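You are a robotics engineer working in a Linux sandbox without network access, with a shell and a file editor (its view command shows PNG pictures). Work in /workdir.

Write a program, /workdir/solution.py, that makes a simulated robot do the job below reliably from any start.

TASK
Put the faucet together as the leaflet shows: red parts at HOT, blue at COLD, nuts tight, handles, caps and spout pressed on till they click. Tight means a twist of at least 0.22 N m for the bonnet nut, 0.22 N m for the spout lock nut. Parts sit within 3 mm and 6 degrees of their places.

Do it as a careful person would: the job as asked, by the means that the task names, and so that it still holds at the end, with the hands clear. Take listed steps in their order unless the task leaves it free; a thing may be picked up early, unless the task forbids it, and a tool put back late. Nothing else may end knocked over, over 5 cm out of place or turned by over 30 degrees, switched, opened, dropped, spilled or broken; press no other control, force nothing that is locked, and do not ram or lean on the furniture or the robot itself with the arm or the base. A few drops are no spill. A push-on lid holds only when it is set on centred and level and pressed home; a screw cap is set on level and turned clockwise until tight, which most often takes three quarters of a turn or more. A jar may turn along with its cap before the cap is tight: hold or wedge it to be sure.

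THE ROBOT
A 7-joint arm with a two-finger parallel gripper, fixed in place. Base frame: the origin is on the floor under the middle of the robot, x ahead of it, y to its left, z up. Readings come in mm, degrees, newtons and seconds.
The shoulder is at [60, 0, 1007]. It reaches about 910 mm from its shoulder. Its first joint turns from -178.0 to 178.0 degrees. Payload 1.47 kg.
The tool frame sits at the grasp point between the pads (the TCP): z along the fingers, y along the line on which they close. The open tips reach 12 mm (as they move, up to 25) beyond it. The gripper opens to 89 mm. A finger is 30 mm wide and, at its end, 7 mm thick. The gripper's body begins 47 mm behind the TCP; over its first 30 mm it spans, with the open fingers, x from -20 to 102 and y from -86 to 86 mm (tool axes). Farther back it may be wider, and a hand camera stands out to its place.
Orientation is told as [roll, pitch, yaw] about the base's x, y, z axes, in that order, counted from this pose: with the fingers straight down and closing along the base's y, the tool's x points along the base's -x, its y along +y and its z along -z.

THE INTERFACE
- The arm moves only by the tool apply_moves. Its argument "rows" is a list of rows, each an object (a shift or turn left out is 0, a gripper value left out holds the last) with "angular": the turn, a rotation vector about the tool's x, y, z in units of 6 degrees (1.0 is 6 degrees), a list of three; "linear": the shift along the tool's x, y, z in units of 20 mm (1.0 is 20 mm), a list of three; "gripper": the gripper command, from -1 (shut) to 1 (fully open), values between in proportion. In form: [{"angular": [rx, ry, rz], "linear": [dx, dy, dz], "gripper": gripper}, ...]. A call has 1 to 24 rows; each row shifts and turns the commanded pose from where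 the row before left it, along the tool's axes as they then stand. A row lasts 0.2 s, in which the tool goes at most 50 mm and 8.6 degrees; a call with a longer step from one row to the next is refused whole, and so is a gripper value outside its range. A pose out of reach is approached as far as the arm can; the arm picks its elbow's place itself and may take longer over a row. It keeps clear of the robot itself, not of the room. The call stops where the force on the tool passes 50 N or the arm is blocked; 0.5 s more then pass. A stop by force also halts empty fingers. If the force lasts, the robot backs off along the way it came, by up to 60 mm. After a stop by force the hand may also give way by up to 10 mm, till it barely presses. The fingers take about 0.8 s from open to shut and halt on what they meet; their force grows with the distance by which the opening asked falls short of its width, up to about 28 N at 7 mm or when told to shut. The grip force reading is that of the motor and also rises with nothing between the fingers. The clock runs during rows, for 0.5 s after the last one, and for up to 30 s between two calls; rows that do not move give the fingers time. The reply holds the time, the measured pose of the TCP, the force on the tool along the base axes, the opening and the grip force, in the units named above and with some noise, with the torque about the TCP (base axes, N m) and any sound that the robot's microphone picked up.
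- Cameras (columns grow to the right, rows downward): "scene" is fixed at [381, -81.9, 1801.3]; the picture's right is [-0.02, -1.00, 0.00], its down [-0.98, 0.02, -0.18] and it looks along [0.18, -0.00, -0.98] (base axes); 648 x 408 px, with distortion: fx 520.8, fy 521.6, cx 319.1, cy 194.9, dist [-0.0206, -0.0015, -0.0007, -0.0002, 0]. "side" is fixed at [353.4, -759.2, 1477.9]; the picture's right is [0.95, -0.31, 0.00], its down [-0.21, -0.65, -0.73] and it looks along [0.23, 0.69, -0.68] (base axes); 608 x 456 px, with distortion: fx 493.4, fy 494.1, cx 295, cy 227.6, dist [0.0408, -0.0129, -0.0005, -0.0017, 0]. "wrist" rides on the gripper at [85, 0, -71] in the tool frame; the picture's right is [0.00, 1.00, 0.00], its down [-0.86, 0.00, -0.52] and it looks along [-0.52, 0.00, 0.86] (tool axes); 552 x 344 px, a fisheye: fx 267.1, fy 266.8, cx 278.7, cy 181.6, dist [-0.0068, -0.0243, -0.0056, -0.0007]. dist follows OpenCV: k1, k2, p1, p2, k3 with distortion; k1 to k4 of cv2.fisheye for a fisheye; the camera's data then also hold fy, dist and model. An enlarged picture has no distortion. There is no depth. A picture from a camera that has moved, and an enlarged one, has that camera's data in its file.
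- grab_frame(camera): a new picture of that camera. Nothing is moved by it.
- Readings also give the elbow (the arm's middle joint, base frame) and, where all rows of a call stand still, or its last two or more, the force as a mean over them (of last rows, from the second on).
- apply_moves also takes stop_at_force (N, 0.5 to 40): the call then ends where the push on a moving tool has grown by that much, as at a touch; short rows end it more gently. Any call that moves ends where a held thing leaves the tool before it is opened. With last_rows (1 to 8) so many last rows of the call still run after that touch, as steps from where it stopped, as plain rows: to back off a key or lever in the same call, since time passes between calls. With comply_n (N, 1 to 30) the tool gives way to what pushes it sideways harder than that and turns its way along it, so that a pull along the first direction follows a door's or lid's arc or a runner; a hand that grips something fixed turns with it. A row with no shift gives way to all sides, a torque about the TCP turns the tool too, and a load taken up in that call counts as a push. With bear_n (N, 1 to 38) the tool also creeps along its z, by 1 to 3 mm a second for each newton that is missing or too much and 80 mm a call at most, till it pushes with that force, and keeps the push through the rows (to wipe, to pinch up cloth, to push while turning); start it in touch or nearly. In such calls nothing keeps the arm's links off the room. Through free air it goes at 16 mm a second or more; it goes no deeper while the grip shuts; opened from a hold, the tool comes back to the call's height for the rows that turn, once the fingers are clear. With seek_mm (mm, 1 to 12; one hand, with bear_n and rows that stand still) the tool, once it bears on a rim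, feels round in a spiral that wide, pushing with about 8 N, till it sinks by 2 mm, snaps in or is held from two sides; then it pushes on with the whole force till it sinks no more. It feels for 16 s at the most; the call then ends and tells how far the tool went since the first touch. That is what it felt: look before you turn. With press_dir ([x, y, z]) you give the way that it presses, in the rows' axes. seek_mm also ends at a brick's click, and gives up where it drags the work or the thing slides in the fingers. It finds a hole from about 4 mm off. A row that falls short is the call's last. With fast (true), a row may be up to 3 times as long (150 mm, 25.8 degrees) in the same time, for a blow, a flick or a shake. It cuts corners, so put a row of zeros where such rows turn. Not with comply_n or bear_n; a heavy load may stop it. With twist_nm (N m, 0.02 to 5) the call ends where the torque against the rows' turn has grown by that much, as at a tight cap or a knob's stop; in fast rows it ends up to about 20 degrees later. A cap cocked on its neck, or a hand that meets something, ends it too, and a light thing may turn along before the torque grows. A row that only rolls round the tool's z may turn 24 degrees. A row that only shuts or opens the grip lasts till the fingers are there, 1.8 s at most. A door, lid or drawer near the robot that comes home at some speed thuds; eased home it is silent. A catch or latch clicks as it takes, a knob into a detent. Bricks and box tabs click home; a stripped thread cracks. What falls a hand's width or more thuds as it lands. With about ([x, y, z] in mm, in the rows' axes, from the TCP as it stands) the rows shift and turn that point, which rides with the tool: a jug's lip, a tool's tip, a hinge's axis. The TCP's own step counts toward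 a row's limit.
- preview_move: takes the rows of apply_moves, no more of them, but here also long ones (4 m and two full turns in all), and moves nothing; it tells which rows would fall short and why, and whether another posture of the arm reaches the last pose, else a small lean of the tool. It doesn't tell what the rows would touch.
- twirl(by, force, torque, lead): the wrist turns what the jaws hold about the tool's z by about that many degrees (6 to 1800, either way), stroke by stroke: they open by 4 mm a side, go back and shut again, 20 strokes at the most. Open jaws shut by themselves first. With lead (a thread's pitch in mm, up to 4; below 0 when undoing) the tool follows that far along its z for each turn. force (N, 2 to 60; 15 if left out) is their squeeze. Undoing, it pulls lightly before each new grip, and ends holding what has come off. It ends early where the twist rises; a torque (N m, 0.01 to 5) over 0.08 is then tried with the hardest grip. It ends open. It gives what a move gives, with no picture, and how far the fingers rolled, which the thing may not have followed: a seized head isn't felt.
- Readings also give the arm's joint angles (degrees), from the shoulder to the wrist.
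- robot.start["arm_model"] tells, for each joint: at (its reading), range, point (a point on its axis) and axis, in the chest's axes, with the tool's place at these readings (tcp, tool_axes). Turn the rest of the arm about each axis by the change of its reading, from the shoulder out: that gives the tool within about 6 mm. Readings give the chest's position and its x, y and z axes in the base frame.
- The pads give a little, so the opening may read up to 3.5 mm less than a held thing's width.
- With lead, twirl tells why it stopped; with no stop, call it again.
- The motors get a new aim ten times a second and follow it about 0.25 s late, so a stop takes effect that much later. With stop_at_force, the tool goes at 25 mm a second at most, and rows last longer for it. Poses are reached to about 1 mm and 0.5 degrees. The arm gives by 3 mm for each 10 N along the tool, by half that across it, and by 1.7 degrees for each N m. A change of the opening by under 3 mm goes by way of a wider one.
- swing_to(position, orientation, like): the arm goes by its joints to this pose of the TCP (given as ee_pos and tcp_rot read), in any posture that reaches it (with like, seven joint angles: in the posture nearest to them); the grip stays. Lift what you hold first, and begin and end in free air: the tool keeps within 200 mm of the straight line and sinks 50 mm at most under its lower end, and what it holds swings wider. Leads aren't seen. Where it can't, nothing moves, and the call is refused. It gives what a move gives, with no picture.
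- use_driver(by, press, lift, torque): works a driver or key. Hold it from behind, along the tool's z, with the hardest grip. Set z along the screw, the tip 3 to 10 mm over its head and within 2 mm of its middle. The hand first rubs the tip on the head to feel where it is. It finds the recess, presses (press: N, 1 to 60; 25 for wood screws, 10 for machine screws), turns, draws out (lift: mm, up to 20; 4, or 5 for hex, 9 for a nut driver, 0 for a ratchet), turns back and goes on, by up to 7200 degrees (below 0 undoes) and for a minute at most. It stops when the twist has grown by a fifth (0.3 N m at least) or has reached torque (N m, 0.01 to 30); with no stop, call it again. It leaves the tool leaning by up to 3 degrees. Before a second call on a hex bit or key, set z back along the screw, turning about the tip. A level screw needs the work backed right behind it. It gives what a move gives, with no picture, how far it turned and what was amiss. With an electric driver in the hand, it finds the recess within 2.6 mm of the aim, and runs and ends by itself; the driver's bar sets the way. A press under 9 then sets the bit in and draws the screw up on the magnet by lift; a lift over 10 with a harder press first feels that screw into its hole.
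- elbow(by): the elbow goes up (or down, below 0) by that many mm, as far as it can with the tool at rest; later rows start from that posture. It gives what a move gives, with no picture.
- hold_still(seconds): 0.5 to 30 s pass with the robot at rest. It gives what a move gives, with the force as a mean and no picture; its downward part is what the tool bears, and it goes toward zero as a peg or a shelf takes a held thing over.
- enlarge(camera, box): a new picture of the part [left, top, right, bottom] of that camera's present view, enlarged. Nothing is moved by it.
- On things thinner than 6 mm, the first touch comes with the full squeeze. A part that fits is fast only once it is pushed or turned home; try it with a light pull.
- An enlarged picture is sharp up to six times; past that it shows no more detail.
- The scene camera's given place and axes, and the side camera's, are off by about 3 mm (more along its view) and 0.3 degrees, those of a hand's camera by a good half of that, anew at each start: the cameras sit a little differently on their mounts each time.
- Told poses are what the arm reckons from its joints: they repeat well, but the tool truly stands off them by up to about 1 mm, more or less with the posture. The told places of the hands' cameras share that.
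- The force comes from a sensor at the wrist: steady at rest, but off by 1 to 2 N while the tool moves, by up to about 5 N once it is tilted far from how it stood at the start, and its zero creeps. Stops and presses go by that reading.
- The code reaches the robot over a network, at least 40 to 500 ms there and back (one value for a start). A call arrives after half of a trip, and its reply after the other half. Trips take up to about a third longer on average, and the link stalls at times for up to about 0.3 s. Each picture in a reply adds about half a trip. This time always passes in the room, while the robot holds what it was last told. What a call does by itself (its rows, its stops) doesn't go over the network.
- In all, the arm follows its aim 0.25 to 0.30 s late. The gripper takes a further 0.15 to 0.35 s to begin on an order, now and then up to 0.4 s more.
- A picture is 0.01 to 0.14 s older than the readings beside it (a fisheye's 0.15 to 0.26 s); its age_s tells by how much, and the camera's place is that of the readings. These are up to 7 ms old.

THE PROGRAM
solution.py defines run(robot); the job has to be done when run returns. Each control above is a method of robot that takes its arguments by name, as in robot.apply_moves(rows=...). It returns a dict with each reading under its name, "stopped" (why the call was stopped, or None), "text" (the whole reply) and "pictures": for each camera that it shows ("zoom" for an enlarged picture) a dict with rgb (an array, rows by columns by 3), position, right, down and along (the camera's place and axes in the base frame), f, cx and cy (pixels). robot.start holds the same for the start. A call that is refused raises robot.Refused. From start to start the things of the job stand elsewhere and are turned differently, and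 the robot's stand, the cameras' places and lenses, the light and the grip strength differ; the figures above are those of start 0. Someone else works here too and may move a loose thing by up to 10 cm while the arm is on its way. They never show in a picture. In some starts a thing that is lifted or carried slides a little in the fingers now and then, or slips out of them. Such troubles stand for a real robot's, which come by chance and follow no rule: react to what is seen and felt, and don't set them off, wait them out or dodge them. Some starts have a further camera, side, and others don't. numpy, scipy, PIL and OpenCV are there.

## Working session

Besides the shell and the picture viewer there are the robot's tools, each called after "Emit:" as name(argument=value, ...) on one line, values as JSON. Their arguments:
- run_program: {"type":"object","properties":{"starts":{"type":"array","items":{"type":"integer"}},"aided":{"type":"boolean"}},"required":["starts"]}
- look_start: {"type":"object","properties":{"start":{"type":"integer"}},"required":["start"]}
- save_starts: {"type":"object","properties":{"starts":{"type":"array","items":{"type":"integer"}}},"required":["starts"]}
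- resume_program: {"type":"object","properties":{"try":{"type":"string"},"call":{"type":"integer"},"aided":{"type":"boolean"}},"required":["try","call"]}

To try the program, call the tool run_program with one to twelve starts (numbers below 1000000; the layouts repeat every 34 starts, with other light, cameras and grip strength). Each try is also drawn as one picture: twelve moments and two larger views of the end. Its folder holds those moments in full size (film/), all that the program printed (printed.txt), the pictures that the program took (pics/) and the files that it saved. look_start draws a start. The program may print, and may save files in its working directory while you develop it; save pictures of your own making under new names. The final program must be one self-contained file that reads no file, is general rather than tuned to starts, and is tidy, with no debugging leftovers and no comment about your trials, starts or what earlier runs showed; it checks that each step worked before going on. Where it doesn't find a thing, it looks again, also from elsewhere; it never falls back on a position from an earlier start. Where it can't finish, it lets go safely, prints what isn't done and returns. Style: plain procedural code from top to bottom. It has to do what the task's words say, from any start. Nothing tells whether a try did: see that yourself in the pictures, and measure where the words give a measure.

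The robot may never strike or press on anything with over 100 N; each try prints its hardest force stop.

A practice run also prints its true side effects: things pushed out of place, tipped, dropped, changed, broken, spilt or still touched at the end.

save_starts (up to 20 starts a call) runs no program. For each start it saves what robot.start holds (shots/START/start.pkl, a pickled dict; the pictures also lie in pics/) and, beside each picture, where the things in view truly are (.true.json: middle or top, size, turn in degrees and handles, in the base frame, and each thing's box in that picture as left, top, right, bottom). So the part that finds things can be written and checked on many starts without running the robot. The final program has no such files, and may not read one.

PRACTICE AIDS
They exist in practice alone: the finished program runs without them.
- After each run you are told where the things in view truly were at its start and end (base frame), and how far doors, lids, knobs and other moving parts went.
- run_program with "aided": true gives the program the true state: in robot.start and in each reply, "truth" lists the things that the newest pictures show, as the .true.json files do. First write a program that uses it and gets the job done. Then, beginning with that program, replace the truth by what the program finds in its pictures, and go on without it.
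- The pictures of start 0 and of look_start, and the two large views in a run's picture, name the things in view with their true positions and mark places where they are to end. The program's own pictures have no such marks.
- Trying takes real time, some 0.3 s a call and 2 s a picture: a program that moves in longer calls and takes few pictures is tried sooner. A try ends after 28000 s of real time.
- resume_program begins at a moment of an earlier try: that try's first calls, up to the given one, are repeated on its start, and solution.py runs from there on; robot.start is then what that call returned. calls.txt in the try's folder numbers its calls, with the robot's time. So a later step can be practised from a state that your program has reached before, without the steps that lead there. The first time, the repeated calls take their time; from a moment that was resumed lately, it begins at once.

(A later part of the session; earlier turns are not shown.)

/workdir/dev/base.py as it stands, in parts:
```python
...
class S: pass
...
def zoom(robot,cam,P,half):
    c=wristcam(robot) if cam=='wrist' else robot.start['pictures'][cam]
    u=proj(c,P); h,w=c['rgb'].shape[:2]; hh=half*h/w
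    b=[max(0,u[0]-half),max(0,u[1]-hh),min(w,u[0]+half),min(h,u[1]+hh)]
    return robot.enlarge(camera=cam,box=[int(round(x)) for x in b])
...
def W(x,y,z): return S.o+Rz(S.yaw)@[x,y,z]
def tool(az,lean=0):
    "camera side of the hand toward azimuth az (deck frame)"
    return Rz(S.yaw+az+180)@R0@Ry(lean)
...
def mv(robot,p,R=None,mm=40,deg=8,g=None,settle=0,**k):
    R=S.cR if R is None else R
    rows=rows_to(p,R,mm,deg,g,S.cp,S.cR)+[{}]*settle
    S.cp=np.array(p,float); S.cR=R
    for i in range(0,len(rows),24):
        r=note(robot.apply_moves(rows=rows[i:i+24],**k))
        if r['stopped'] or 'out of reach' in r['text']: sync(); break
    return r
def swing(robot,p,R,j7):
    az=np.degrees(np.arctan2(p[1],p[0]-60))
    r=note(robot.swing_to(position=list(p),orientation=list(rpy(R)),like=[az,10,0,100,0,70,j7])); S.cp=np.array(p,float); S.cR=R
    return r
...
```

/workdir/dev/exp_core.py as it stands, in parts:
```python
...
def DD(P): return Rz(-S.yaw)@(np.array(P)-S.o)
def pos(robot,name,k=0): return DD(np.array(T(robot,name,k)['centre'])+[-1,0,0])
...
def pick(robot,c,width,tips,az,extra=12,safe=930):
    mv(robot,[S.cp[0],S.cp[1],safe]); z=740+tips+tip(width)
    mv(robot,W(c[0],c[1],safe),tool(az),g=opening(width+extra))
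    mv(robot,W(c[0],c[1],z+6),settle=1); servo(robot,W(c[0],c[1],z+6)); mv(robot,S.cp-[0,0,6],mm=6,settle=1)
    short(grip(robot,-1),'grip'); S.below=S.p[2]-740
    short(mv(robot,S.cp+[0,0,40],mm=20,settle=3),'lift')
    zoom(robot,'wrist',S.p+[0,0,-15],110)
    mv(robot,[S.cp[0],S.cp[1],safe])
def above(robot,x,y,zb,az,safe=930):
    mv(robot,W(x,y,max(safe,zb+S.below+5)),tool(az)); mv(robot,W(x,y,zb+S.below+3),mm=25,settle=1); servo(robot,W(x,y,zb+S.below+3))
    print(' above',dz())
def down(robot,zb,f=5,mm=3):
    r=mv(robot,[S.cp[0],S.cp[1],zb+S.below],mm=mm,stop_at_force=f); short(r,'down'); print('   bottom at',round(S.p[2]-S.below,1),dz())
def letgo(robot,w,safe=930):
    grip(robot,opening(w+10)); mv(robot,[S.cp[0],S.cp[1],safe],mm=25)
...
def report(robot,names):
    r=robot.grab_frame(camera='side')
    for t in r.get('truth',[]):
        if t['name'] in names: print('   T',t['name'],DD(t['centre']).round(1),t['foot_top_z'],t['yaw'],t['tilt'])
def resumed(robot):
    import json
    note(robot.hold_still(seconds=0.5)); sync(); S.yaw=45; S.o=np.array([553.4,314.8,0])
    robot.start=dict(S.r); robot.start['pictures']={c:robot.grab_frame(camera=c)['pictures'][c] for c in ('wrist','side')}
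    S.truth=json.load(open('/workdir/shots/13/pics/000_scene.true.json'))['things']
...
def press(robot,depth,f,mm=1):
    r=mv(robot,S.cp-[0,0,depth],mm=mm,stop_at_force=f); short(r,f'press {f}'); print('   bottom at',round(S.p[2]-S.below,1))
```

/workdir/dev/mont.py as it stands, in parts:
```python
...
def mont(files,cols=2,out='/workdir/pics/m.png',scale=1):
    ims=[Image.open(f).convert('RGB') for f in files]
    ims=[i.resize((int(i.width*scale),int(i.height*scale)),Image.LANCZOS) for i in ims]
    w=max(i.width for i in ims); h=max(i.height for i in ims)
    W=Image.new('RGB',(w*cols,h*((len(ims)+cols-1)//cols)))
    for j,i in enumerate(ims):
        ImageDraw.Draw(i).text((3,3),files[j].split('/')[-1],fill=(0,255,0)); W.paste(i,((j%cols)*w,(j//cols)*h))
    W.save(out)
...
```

View /workdir/pics/m.png

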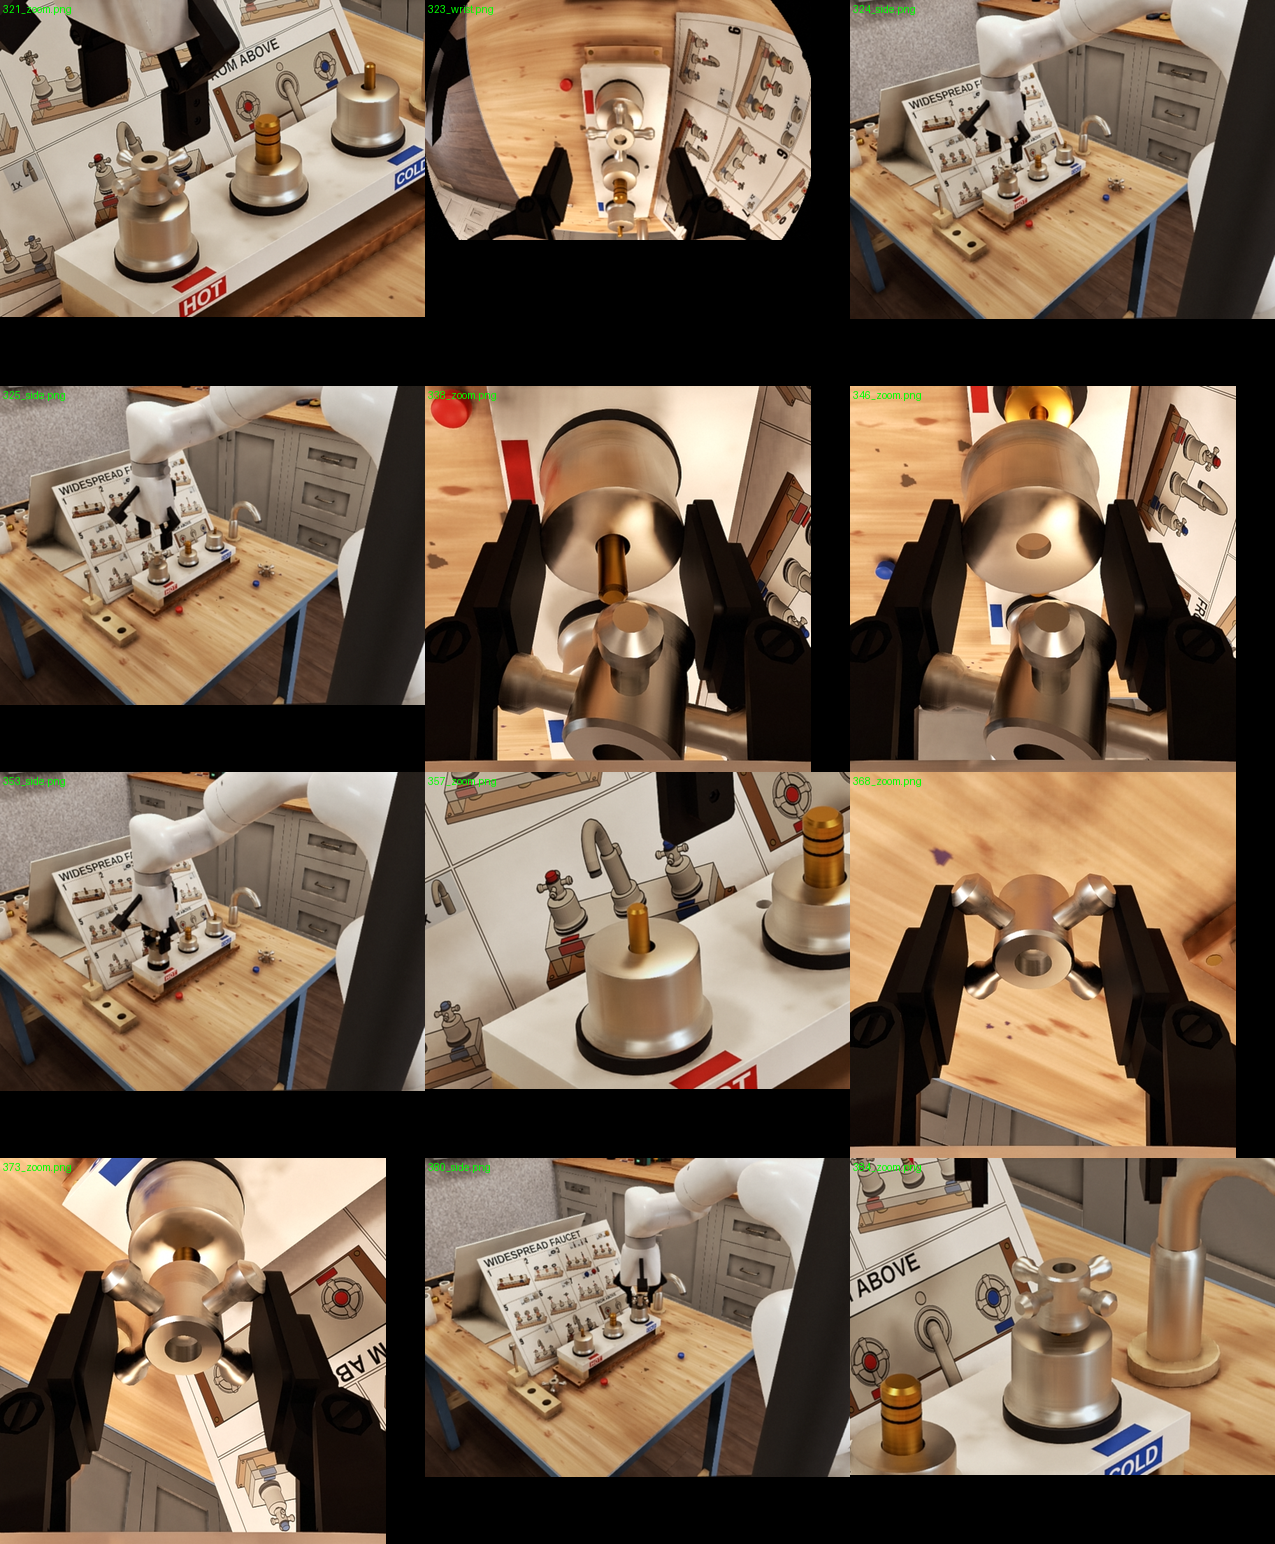

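```bash
cd /workdir; ls; ls dev runs src; cat dev/base.py; cat dev/exp_core.py
```

```text
dev
pics
runs
shots
solution.py
src
start0
dev:
base.py
cal13.npy
exp_core.py
geo.py
m1.py
m2.py
m3.py
meas.py
mont.py

runs:
002_start0
003_start0
004_start13
005_start13
006_start13
007_start13
008_start13
009_start13
010_start13
011_start13

src:
import numpy as np, cv2
from scipy.spatial.transform import Rotation as Rot
R0=np.diag([-1.,1.,-1.])
class S: pass
def rotm(rpy): return Rot.from_euler('xyz',rpy,degrees=True).as_matrix()@R0
def rpy(R): return Rot.from_matrix(R@R0).as_euler('xyz',degrees=True)
def note(r):
    if 'ee_pos' in r: S.r=r; S.p=np.array(r['ee_pos']); S.R=rotm(r['tcp_rot'])
    return r
def show(r,tag=''):
    print(tag,'|',r['text'].replace('\n','; '),'| stopped',r['stopped'],list(r.get('pictures',{})))
def rows_to(p,R,mm=40,deg=8,g=None,p0=None,Ra=None):
    p0=S.p if p0 is None else p0; Ra=S.R if Ra is None else Ra
    w=Rot.from_matrix(Ra.T@R).as_rotvec(); d=np.asarray(p,float)-p0
    n=max(1,int(np.ceil(max(np.linalg.norm(d)/mm,np.degrees(np.linalg.norm(w))/deg))))
    rows=[]
    for i in range(n):
        Ri=Ra@Rot.from_rotvec(w*i/n).as_matrix()
        row={'linear':list(Ri.T@d/n/20),'angular':list(np.degrees(w)/n/6)}
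        if g is not None: row['gripper']=g
        rows.append(row)
    return rows
def go(robot,p,R=None,mm=40,deg=8,g=None,**k):
    R=S.R if R is None else R
    rows=rows_to(p,R,mm,deg,g)
    for i in range(0,len(rows),24):
        r=note(robot.apply_moves(rows=rows[i:i+24],**k))
        if r['stopped']: break
    return r
def grip(robot,g): return note(robot.apply_moves(rows=[{'gripper':g}]))
def proj(c,P):
    q=(np.asarray(P,float)-np.asarray(c['position']))@np.array([c['right'],c['down'],c['along']]).T
    if c.get('model')=='fisheye':
        r=np.hypot(q[0],q[1])+1e-12; th=np.arctan2(r,q[2]); k=c['dist']
        td=th*(1+k[0]*th**2+k[1]*th**4+k[2]*th**6+k[3]*th**8); x=q[0]/r*td; y=q[1]/r*td
    else: x,y=q[0]/q[2],q[1]/q[2]
    return np.array([c['f']*x+c['cx'],c['f']*y+c['cy']])
def wristcam(robot):
    c=dict(robot.start['pictures']['wrist']); Rs=rotm(robot.start['tcp_rot']); ps=np.array(robot.start['ee_pos'])
    M=S.R@Rs.T
    c['position']=S.p+M@(c['position']-ps)
    for k in('right','down','along'): c[k]=M@c[k]
    return c
def zoom(robot,cam,P,half):
    c=wristcam(robot) if cam=='wrist' else robot.start['pictures'][cam]
    u=proj(c,P); h,w=c['rgb'].shape[:2]; hh=half*h/w
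    b=[max(0,u[0]-half),max(0,u[1]-hh),min(w,u[0]+half),min(h,u[1]+hh)]
    return robot.enlarge(camera=cam,box=[int(round(x)) for x in b])
def short(r,tag=''):
    keys=['clock','ee_pos','tcp_rot','ft_force','mean force','ft_torque','opening','finger_force','joint angles']
    extra=[l[:70] for l in r['text'].split('\n') if not any(l.startswith(k) for k in keys+['chest','elbow','joints allow'])]
    print(tag,'|',' '.join(str(r[k]) for k in keys if k in r),'|',extra)
def Rz(d): return Rot.from_euler('z',d,degrees=True).as_matrix()
def Ry(d): return Rot.from_euler('y',d,degrees=True).as_matrix()
def deck(robot):
    rod=[t for t in robot.start['truth'] if t['name']=='lift rod'][0]; S.yaw=rod['yaw']+90
    S.o=np.array(rod['centre'][:2]+[0.])-Rz(S.yaw)@[60,250,0]
def W(x,y,z): return S.o+Rz(S.yaw)@[x,y,z]
def tool(az,lean=0):
    "camera side of the hand toward azimuth az (deck frame)"
    return Rz(S.yaw+az+180)@R0@Ry(lean)
def sync(): S.cp=S.p.copy(); S.cR=S.R.copy()
def mv(robot,p,R=None,mm=40,deg=8,g=None,settle=0,**k):
    R=S.cR if R is None else R
    rows=rows_to(p,R,mm,deg,g,S.cp,S.cR)+[{}]*settle
    S.cp=np.array(p,float); S.cR=R
    for i in range(0,len(rows),24):
        r=note(robot.apply_moves(rows=rows[i:i+24],**k))
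        if r['stopped'] or 'out of reach' in r['text']: sync(); break
    return r
def swing(robot,p,R,j7):
    az=np.degrees(np.arctan2(p[1],p[0]-60))
    r=note(robot.swing_to(position=list(p),orientation=list(rpy(R)),like=[az,10,0,100,0,70,j7])); S.cp=np.array(p,float); S.cR=R
    return r
def opening(mm): return float(np.clip(mm/44.4-1,-1,1))
def tip(o): return -29.5+np.sqrt(55**2-(o/2-8)**2)
np.set_printoptions(suppress=True,linewidth=200)
exec(open('/workdir/dev/base.py').read())
import glob
def boxpts(lo,hi,step):
    ax=[np.linspace(a,b,max(2,int(np.ceil((b-a)/step))+1)) for a,b in zip(lo,hi)]
    G=np.stack(np.meshgrid(*ax,indexing='ij'),-1).reshape(-1,3)
    return G[(np.isclose(G,lo)|np.isclose(G,hi)).any(1)]
def T(robot,name,k=0):
    return [t for t in S.truth if t['name']==name][k]
def DD(P): return Rz(-S.yaw)@(np.array(P)-S.o)
def pos(robot,name,k=0): return DD(np.array(T(robot,name,k)['centre'])+[-1,0,0])
def dz(): return DD(S.p).round(1)
def servo(robot,P,n=4):
    for i in range(n):
        e=P-S.p
        if np.hypot(e[0],e[1])<0.35: break
        mv(robot,S.cp+[e[0]*.8,e[1]*.8,0],settle=1)
def pick(robot,c,width,tips,az,extra=12,safe=930):
    mv(robot,[S.cp[0],S.cp[1],safe]); z=740+tips+tip(width)
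    mv(robot,W(c[0],c[1],safe),tool(az),g=opening(width+extra))
    mv(robot,W(c[0],c[1],z+6),settle=1); servo(robot,W(c[0],c[1],z+6)); mv(robot,S.cp-[0,0,6],mm=6,settle=1)
    short(grip(robot,-1),'grip'); S.below=S.p[2]-740
    short(mv(robot,S.cp+[0,0,40],mm=20,settle=3),'lift')
    zoom(robot,'wrist',S.p+[0,0,-15],110)
    mv(robot,[S.cp[0],S.cp[1],safe])
def above(robot,x,y,zb,az,safe=930):
    mv(robot,W(x,y,max(safe,zb+S.below+5)),tool(az)); mv(robot,W(x,y,zb+S.below+3),mm=25,settle=1); servo(robot,W(x,y,zb+S.below+3))
    print(' above',dz())
def down(robot,zb,f=5,mm=3):
    r=mv(robot,[S.cp[0],S.cp[1],zb+S.below],mm=mm,stop_at_force=f); short(r,'down'); print('   bottom at',round(S.p[2]-S.below,1),dz())
def letgo(robot,w,safe=930):
    grip(robot,opening(w+10)); mv(robot,[S.cp[0],S.cp[1],safe],mm=25)
def begin(robot):
    note(robot.start); sync(); S.yaw=45; S.o=np.array([553.4,314.8,0])
    import json
    S.truth=json.load(open('/workdir/shots/13/pics/000_scene.true.json'))['things']
def report(robot,names):
    r=robot.grab_frame(camera='side')
    for t in r.get('truth',[]):
        if t['name'] in names: print('   T',t['name'],DD(t['centre']).round(1),t['foot_top_z'],t['yaw'],t['tilt'])
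def resumed(robot):
    import json
    note(robot.hold_still(seconds=0.5)); sync(); S.yaw=45; S.o=np.array([553.4,314.8,0])
    robot.start=dict(S.r); robot.start['pictures']={c:robot.grab_frame(camera=c)['pictures'][c] for c in ('wrist','side')}
    S.truth=json.load(open('/workdir/shots/13/pics/000_scene.true.json'))['things']
def azim(): x=Rz(-S.yaw)@S.R[:,0]; return round(np.degrees(np.arctan2(x[1],x[0])),1)
def press(robot,depth,f,mm=1):
    r=mv(robot,S.cp-[0,0,depth],mm=mm,stop_at_force=f); short(r,f'press {f}'); print('   bottom at',round(S.p[2]-S.below,1))
```

```bash
cd /workdir; cat dev/geo.py; cat dev/meas.py; cat dev/m1.py; cat dev/m2.py; cat dev/mont.py; cat solution.py
```

```text
import numpy as np, cv2, json, pickle
from PIL import Image
def load(path):
    c=json.load(open(path+'.json')); c={k:(np.array(v,float) if isinstance(v,list) else v) for k,v in c.items()}
    c['rgb']=np.array(Image.open(path+'.png').convert('RGB')); return c
def axes(c): return np.array([c['right'],c['down'],c['along']],float)
def project(c,P):
    P=np.asarray(P,float); q=(P-np.asarray(c['position']))@axes(c).T
    x=q[...,0]/q[...,2]; y=q[...,1]/q[...,2]; fy=c.get('fy',c['f'])
    m=c.get('model')
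    if m=='fisheye':
        r=np.hypot(q[...,0],q[...,1])+1e-12; th=np.arctan2(r,q[...,2]); k=c['dist']
        td=th*(1+k[0]*th**2+k[1]*th**4+k[2]*th**6+k[3]*th**8); x=q[...,0]/r*td; y=q[...,1]/r*td
    elif m=='radial':
        k1,k2,p1,p2,k3=c['dist']; r2=x*x+y*y; g=1+k1*r2+k2*r2**2+k3*r2**3
        x,y=x*g+2*p1*x*y+p2*(r2+2*x*x), y*g+p1*(r2+2*y*y)+2*p2*x*y
    return np.stack([c['f']*x+c['cx'],fy*y+c['cy']],-1)
def ray(c,uv):
    uv=np.asarray(uv,float).reshape(-1,1,2); K=np.array([[c['f'],0,c['cx']],[0,c.get('fy',c['f']),c['cy']],[0,0,1]])
    m=c.get('model')
    if m=='fisheye': n=cv2.fisheye.undistortPoints(uv,K,np.array(c['dist'],float))
    elif m=='radial': n=cv2.undistortPoints(uv,K,np.array(c['dist'],float))
    else: n=cv2.undistortPoints(uv,K,None)
    n=n.reshape(-1,2); d=np.c_[n,np.ones(len(n))]@axes(c); return d/np.linalg.norm(d,axis=1)[:,None]
def onplane(c,uv,z):
    d=ray(c,uv); p=np.asarray(c['position']); return p+d*((z-p[2])/d[:,2])[:,None]
def tri(obs):
    A=np.zeros((3,3)); b=np.zeros(3)
    for c,uv in obs:
        d=ray(c,uv)[0]; M=np.eye(3)-np.outer(d,d); A+=M; b+=M@np.asarray(c['position'])
    return np.linalg.solve(A,b)
def ortho(c,origin,yaw,z,xr,yr,res):
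    # picture: up = +x of the frame, left = +y
    xs=np.arange(xr[1],xr[0],-res); ys=np.arange(yr[1],yr[0],-res)
    X,Y=np.meshgrid(xs,ys,indexing='ij'); cs,sn=np.cos(yaw),np.sin(yaw)
    P=np.stack([origin[0]+cs*X-sn*Y,origin[1]+sn*X+cs*Y,np.full_like(X,z)],-1)
    uv=project(c,P).astype(np.float32)
    return cv2.remap(c['rgb'],uv[...,0],uv[...,1],cv2.INTER_CUBIC)
def truth(i):
    return json.load(open(f'/workdir/shots/{i}/pics/000_scene.true.json'))['things']
def alltruth(i):
    T={}
    for c in ('scene','side','wrist'):
        try: t=json.load(open(f'/workdir/shots/{i}/pics/000_{c}.true.json'))
        except Exception: continue
        for th in t['things']: T[(th['name'],tuple(th['centre']))]=th
    return list(T.values())
def deckframe(i):
    rod=[t for t in alltruth(i) if t['name']=='lift rod'][0]; yaw=np.radians(rod['yaw']+90)
    R=np.array([[np.cos(yaw),-np.sin(yaw)],[np.sin(yaw),np.cos(yaw)]])
    return np.array(rod['centre'][:2])-R@[60,250],yaw,R
import sys; sys.path.insert(0,'/workdir/dev')
from geo import *
from scipy.optimize import least_squares
from scipy.spatial.transform import Rotation as Rot
def Rz(d): return Rot.from_euler('z',d,degrees=True).as_matrix()
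def circ(c,r,a0=0,a1=360,n=48):
    a=np.radians(np.linspace(a0,a1,n,endpoint=False)); 
    return np.asarray(c,float)+r*np.c_[np.cos(a),np.sin(a),0*a], np.c_[-np.sin(a),np.cos(a),0*a]
def seg(p,q,n=12):
    p=np.array(p,float);q=np.array(q,float);t=np.linspace(.1,.9,n)[:,None]
    return p+t*(q-p),np.tile((q-p)/np.linalg.norm(q-p),(n,1))
def edges(c,P,T,reach):
    uv=project(c,P); t=project(c,P+0.1*T)-uv; t/=np.linalg.norm(t,axis=1)[:,None]; n=np.c_[t[:,1],-t[:,0]]
    s=np.arange(-reach,reach+.01,.5); q=(uv[:,None]+s[None,:,None]*n[:,None]).astype(np.float32)
    im=cv2.GaussianBlur(c['rgb'].astype(np.float32),(0,0),0.8)
    pr=cv2.remap(im,q[...,0],q[...,1],cv2.INTER_LINEAR); g=np.linalg.norm(pr[:,2:]-pr[:,:-2],axis=2)
    k=np.clip(g.argmax(1),1,g.shape[1]-2); i=np.arange(len(k)); a,b,d=g[i,k-1],g[i,k],g[i,k+1]
    off=s[k+1]+0.25*np.clip((a-d)/np.minimum(a-2*b+d,-1e-6),-2,2)
    h,w=im.shape[:2]; ok=(q[...,0].min(1)>1)&(q[...,0].max(1)<w-2)&(q[...,1].min(1)>1)&(q[...,1].max(1)<h-2)&(b>4)
    return uv+off[:,None]*n,n,ok
def fit(model,x0,reaches,prior=None):
    x=np.array(x0,float)
    for reach in reaches:
        M=[edges(c,P,T,reach) for c,P,T in model(x)]
        def res(x):
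            r=[(((project(c,P)-e)*n).sum(1))[ok] for (c,P,T),(e,n,ok) in zip(model(x),M)]
            if prior is not None: r.append((x-x0)*prior)
            return np.concatenate(r)
        o=least_squares(res,x,loss='cauchy',f_scale=max(0.5,reach/8)); x=o.x
    return x,np.median(np.abs(o.fun))
def draw(items):
    ims={}
    for c,P,T in items:
        im=ims.setdefault(id(c['rgb']),c['rgb'].copy())
        for u in project(c,P):
            if np.abs(u).max()<5000: cv2.circle(im,(int(round(u[0]*8)),int(round(u[1]*8))),8,(0,255,0),-1,cv2.LINE_AA,3)
    return list(ims.values())
def sheet(ims,cols,out='/workdir/pics/m.png',scale=1):
    h=max(i.shape[0] for i in ims); w=max(i.shape[1] for i in ims); W=np.zeros((h*((len(ims)+cols-1)//cols),w*cols,3),np.uint8)
    for j,i in enumerate(ims): W[j//cols*h:j//cols*h+i.shape[0],j%cols*w:j%cols*w+i.shape[1]]=i
    Image.fromarray(cv2.resize(W,None,fx=scale,fy=scale,interpolation=cv2.INTER_AREA)).save(out)
def fix(c,Rt,e):
    c=dict(c); c['position']=c['position']+Rt@e[:3]; M=Rot.from_rotvec(Rt@np.radians(e[3:6])).as_matrix()
    for k in('right','down','along'): c[k]=M@c[k]
    return c
import sys,glob,re; sys.path.insert(0,'/workdir/dev')
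from meas import *
from base import rotm
fs=sorted(glob.glob('runs/006_start13/pics/*zoom.png'))
ps=[eval(l[2:].replace('] [','],[')) for l in open('runs/006_start13/printed.txt') if l.startswith('V')]
V=[(load(f[:-4]),rotm(p[1])) for f,p in zip(fs,ps)]
names='ex ey ez rx ry rz ox oy oz yaw lx0 lx1 ly lw front back end hx hr vy vz vr pz pr'.split()
x0=[-1,-.8,-2,-.2,.2,0]+[553.4,314.8,798,45,-40.5,-30.5,101.6,15,-42,54,141,38,3.6,101.6,24,11,60,6.6]
def model(x,full=True,V=V):
    d=dict(zip(names,x)); R=Rz(d['yaw']); o=x[6:9]; L=[]
    for s in(1,-1):
        y0,y1=s*d['ly']-d['lw'],s*d['ly']+d['lw']; a,b=d['lx0'],d['lx1']
        L+=[seg([a,y0,0],[a,y1,0]),seg([b,y0,0],[b,y1,0]),seg([a,y0,0],[b,y0,0]),seg([a,y1,0],[b,y1,0])]
        L+=[seg([-40,s*d['end'],0],[50,s*d['end'],0])]
        if full: L+=[circ([0,s*d['vy'],d['vz']],d['vr'])]
    L+=[seg([d['front'],-70,0],[d['front'],70,0],40),seg([d['back'],-140,0],[d['back'],140,0],40),circ([d['hx'],0,0],d['hr'])]
    if full: L+=[circ([0,0,d['pz']],d['pr'])]
    P=np.vstack([l[0] for l in L])@R.T+o; T=np.vstack([l[1] for l in L])@R.T
    return [(fix(c,Rt,x[:6]),P,T) for c,Rt in V]
pr=np.r_[[.3]*3,[3]*3,[0.001]*18]; pr[8]=1000
x,r=fit(lambda x:model(x,False),x0,[8,4,3],pr); print(r,dict(zip(names,x.round(2).tolist())))
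x,r=fit(model,x,[4,3,2],pr); print(r,dict(zip(names,x.round(2).tolist())))
np.save('dev/cal13.npy',x)
for v,p in zip(V,ps):
    def m1(y):
        z=x.copy(); z[6:10]+=y; return model(z,True,[v])
    y,r=fit(m1,np.zeros(4),[5,3,2]); print(p,y.round(2),round(r,2))
# per-view free poses for the dimensions
def m2(y):
    out=[]
    for i,v in enumerate(V):
        z=x.copy(); z[10:]=y[:14]; z[:6]+=y[14+6*i:20+6*i]; out+=model(z,True,[v])
    return out
y,r=fit(m2,np.r_[x[10:],np.zeros(6*len(V))],[3,2],np.r_[[.001]*14,[1,1,1,5,5,5]*len(V)]); print(r,dict(zip(names[10:],y.round(2).tolist()))); print(y[14:].reshape(-1,6).round(2))
sheet(draw(m2(y))[4:7],3,scale=.8)
import sys,glob,re; sys.path.insert(0,'/workdir/dev')
from meas import *
from base import rotm
e=np.load('dev/cal13.npy'); Rt=rotm([0,0,-45])
def L(n,R=Rt): return fix(load(f'runs/005_start13/pics/{n:03d}_zoom'),R,e[:6])
# arcs are relative to the direction toward the camera
J={'ring':(6,[294,242],[(14.8,8,0,360,1),(27,8,120,240,1)]),
'bell':(9,[405,433],[(5,35,0,360,1),(21.5,34,-50,50,0),(26,0.5,-60,60,0)]),
'cart':(14,[326,372],[(2.8,62,0,360,1),(9,32,100,260,0),(9,22,-60,60,0),(9,5,-60,60,0),(9,0,-60,60,1),(4,60.7,-60,60,0)]),
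'collar':(19,[509,227],[(9.3,22,0,360,1),(21.5,21,-50,50,0),(26,0.5,-60,60,0)]),
'nut':(27,[372,217],[(5,22,0,360,1),(17,21,-50,50,0),(18,0,-60,60,1)]),
'handle':(32,[264,410],[(4.6,26,0,360,1),(9.5,26,100,260,1),(11,0,20,70,1)]),
'cap':(37,[426,338],[(9,12.5,110,250,0),(9,6,-60,60,0)]),
'lock':(42,[454,267],[(14.4,12,-60,60,1),(17.8,11.5,110,250,0),(14.4,0,120,240,0),(18,0,-60,60,1)])}
ims=[]
for name,(n,c0,C) in J.items():
    c=L(n); az=np.degrees(np.arctan2(c['position'][1]-c0[1],c['position'][0]-c0[0]))
    x0=np.r_[c0,[v for k in C for v in k[:2]]]; pr=np.r_[.01,.01,[v for k in C for v in (.01,100 if k[4] else .05)]]
    def model(x,m=99):
        l=[circ([x[0],x[1],740+x[3+2*i]],x[2+2*i],az+k[2],az+k[3]) for i,k in enumerate(C[:m])]
        return [(c,np.vstack([a for a,b in l]),np.vstack([b for a,b in l]))]
    x,r=fit(lambda x:model(x,1),x0,[25,12,5,3],pr); x0[:4]=x[:4]
    x,r=fit(model,x0,[14,8,4,3],pr); print(name,x[:2].round(1),x[2:].reshape(-1,2).round(2).tolist(),round(r,2)); ims+=draw(model(x))
sheet(ims,4,scale=.62)
import sys,glob
from PIL import Image, ImageDraw
def mont(files,cols=2,out='/workdir/pics/m.png',scale=1):
    ims=[Image.open(f).convert('RGB') for f in files]
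    ims=[i.resize((int(i.width*scale),int(i.height*scale)),Image.LANCZOS) for i in ims]
    w=max(i.width for i in ims); h=max(i.height for i in ims)
    W=Image.new('RGB',(w*cols,h*((len(ims)+cols-1)//cols)))
    for j,i in enumerate(ims):
        ImageDraw.Draw(i).text((3,3),files[j].split('/')[-1],fill=(0,255,0)); W.paste(i,((j%cols)*w,(j//cols)*h))
    W.save(out)
if __name__=='__main__':
    d=sorted(glob.glob(f'/workdir/runs/{int(sys.argv[1]):03d}_*'))[0]; cols=int(sys.argv[2]); sc=float(sys.argv[3])
    f=sorted(glob.glob(d+'/pics/*.png')); sel=sys.argv[4:]
    if len(sel)==1 and ':' in sel[0]:
        a,b=sel[0].split(':'); f=[x for x in f if int(a)<=int(x.split('/')[-1].split('_')[0])<=int(b)]
    elif sel: f=[x for x in f if str(int(x.split('/')[-1].split('_')[0])) in sel]
    print([x.split('/')[-1] for x in f]); mont(f,cols,scale=sc)
exec(open('/workdir/dev/exp_core.py').read())
def run(robot):
    resumed(robot)
    S.truth=robot.grab_frame(camera='side')['truth']
    swing(robot,W(-150,0,950),tool(90),-90)
    for k,y,off,w in ((0,101.6,0,56),(1,-101.6,45,50)):
        t=T(robot,'cross handle',k); a=(t['yaw']-45)%90+90-90*((t['yaw']-45)%90>45)
        pick(robot,pos(robot,'cross handle',k),w,8,a+off); short(S.r,'up'); above(robot,0,y,860,90+off); short(S.r,'above')
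        zoom(robot,'wrist',S.p+[0,0,-15],110)
        down(robot,835,4)
        for f in (5,10,15,20,25):
            press(robot,10,f)
        report(robot,['cross handle']); letgo(robot,56); zoom(robot,'side',W(0,y,850),50)
```

View /workdir/start0/pics/000_scene.png

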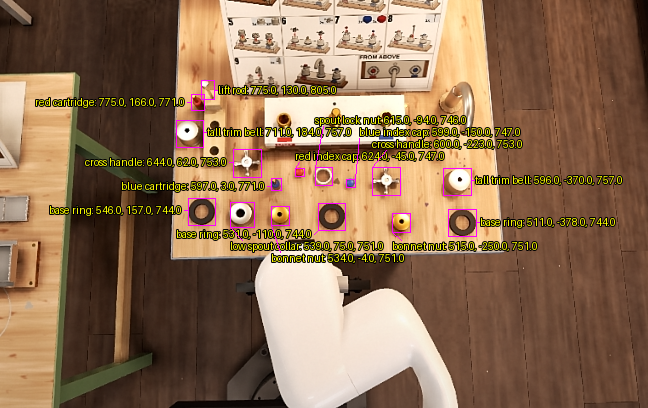

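```bash
cd /workdir; python3 - <<'E'
import sys; sys.path.insert(0,'dev')
from mont import mont
mont([f'shots/{i}/pics/000_scene.png' for i in (1,3,5,8,13,14)],2,scale=1.2)
E
ls shots/*/pics/*side.png; cat runs/011_start13/calls.txt | tail -50 | cut -c1-150
```

```text
shots/0/pics/000_side.png
shots/1/pics/000_side.png
shots/10/pics/000_side.png
shots/11/pics/000_side.png
shots/12/pics/000_side.png
shots/13/pics/000_side.png
shots/14/pics/000_side.png
shots/15/pics/000_side.png
shots/16/pics/000_side.png
shots/17/pics/000_side.png
shots/18/pics/000_side.png
shots/19/pics/000_side.png
shots/2/pics/000_side.png
shots/3/pics/000_side.png
shots/4/pics/000_side.png
shots/5/pics/000_side.png
shots/6/pics/000_side.png
shots/7/pics/000_side.png
shots/8/pics/000_side.png
shots/9/pics/000_side.png
286 643.2 s apply_moves
287 644.2 s apply_moves
288 645.2 s apply_moves
289 647.1 s apply_moves
290 649.3 s apply_moves
291 649.4 s enlarge
292 650.5 s apply_moves
293 651.5 s apply_moves
294 652.5 s apply_moves
295 653.5 s apply_moves
296 654.5 s apply_moves
297 655.5 s apply_moves
298 656.5 s apply_moves
299 656.6 s enlarge
300 659.2 s apply_moves
301 661.8 s apply_moves
302 664.4 s apply_moves
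303 667.0 s apply_moves
304 669.6 s apply_moves
305 672.2 s apply_moves
306 672.3 s grab_frame
307 673.9 s apply_moves
308 675.1 s apply_moves
309 675.2 s enlarge
310 676.0 s apply_moves
311 678.2 s apply_moves
312 679.8 s apply_moves
313 680.8 s apply_moves
314 681.8 s apply_moves
315 682.8 s apply_moves
316 683.8 s apply_moves
317 684.8 s apply_moves
318 686.5 s apply_moves
319 688.1 s apply_moves
320 688.2 s enlarge
321 689.6 s apply_moves
322 691.0 s apply_moves
323 692.2 s apply_moves
324 693.2 s apply_moves
325 693.3 s enlarge
326 695.6 s apply_moves
327 697.5 s apply_moves
328 700.0 s apply_moves
329 702.6 s apply_moves
330 705.2 s apply_moves
331 707.8 s apply_moves
332 707.9 s grab_frame
333 710.1 s apply_moves
334 711.5 s apply_moves
335 711.6 s enlarge
```

View /workdir/pics/m.png

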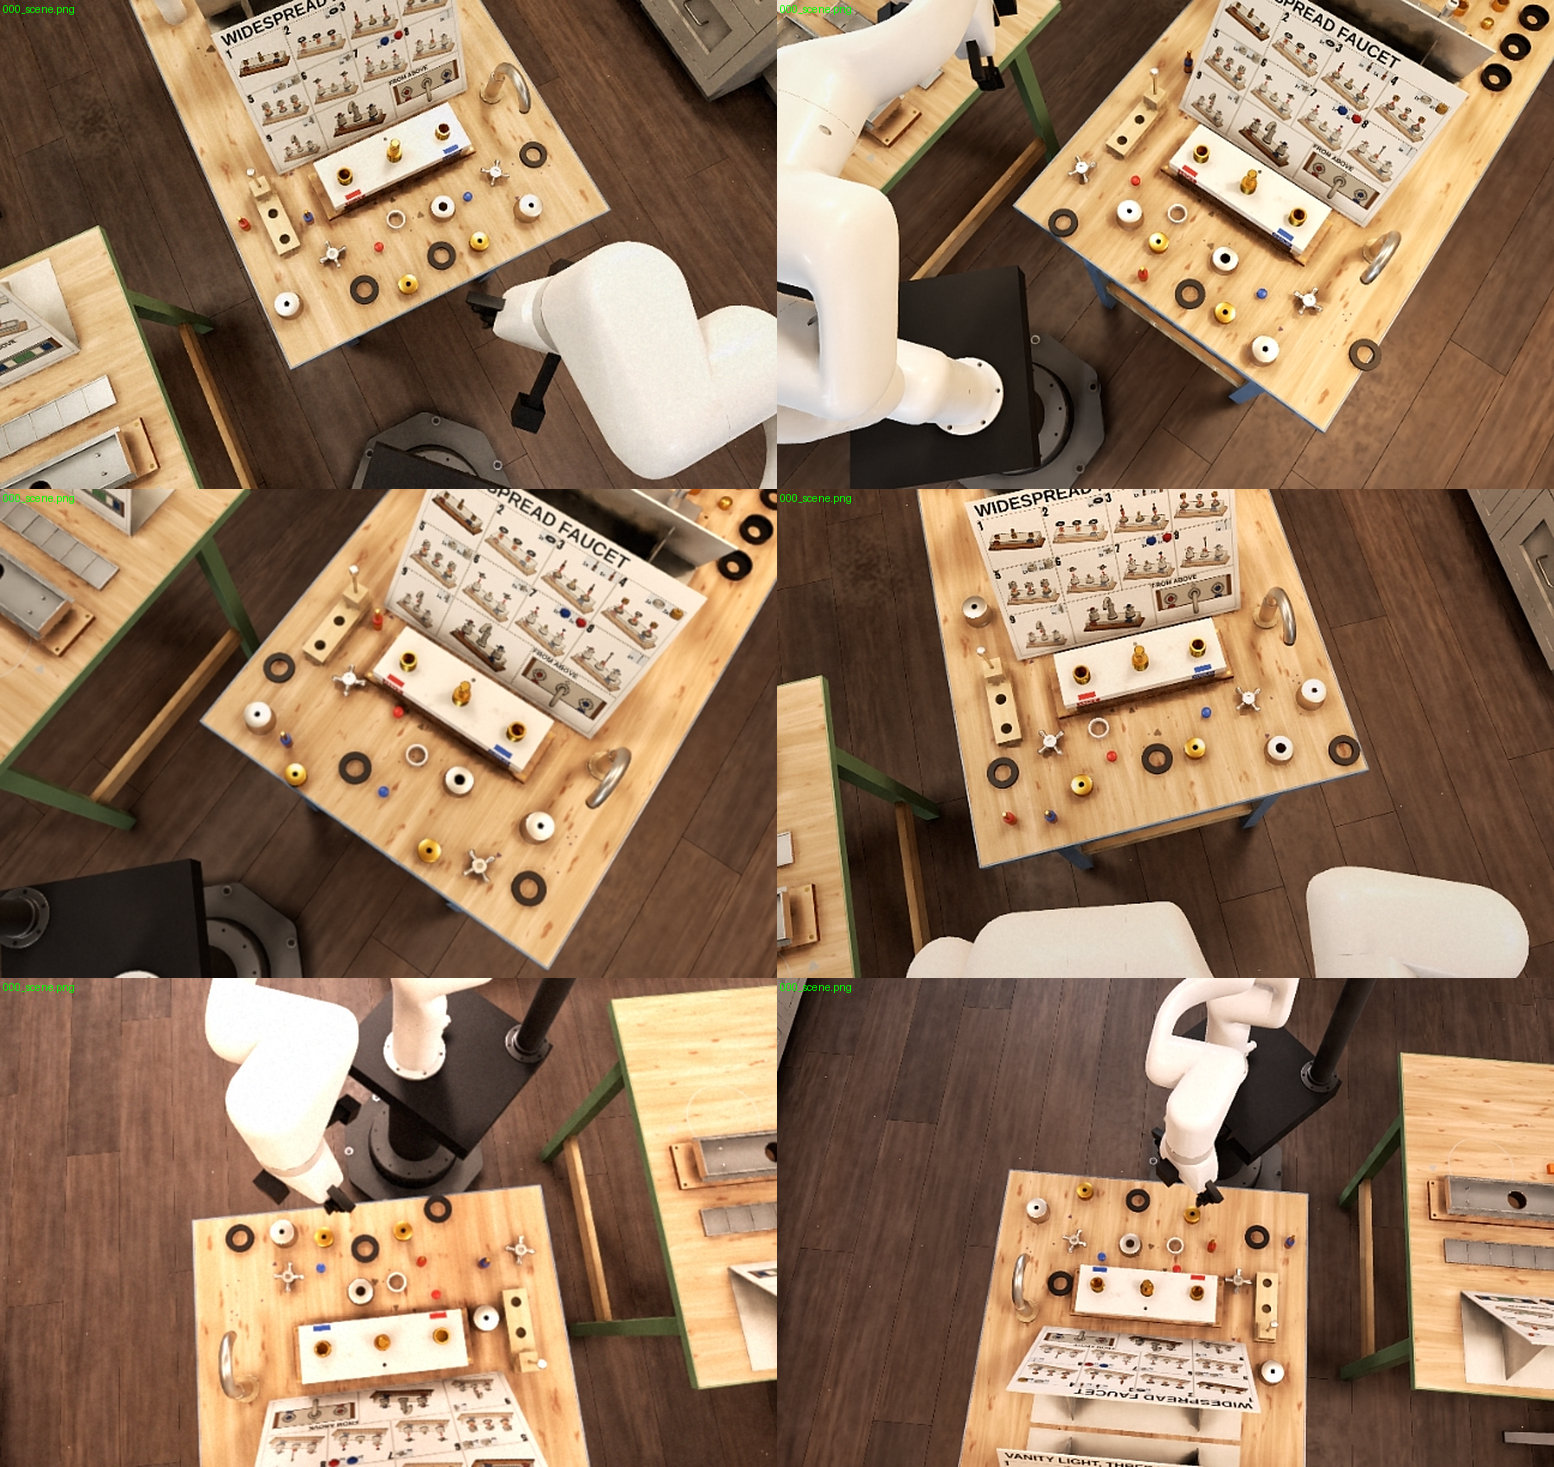

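```bash
cd /workdir; cat > solution.py <<'E'
exec(open('/workdir/dev/exp_core.py').read())
def run(robot):
    resumed(robot)
    swing(robot,W(-100,100,950),tool(90),-90)
    S.truth=robot.grab_frame(camera='side')['truth']
    print([(t['name'],DD(t['centre']).round(0).tolist()) for t in S.truth])
    pick(robot,[-0.8-.7,196.3+.7],44,8,90,extra=14); above(robot,0,101.6,862,135)
    if S.r['opening']<30: return
    down(robot,842,4); press(robot,5,10); report(robot,['cross handle']); letgo(robot,56)
    for nm,y in (('red index cap',101.6),('blue index cap',-101.6)):
        S.truth=robot.grab_frame(camera='side')['truth']+robot.grab_frame(camera='scene')['truth']
        pick(robot,pos(robot,nm),17.6,7,90); above(robot,0,y,873,90)
        if S.r['opening']<10: return
        down(robot,860,3)
        for f in (5,10,15): press(robot,6,f)
        report(robot,[nm]); letgo(robot,18); zoom(robot,'side',W(0,y,860),40)
    mv(robot,W(60,250,960),tool(180-60)); 
    mv(robot,W(60,250,890),settle=3); zoom(robot,'wrist',W(60,250,840),90)
    zoom(robot,'side',W(60,250,810),60)
    pick(robot,[60,250],15,108,120,safe=980)
    zoom(robot,'side',S.p-[0,0,60],70); zoom(robot,'wrist',S.p-[0,0,60],110)
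    report(robot,['lift rod'])
E
```

```text
(no output)
```

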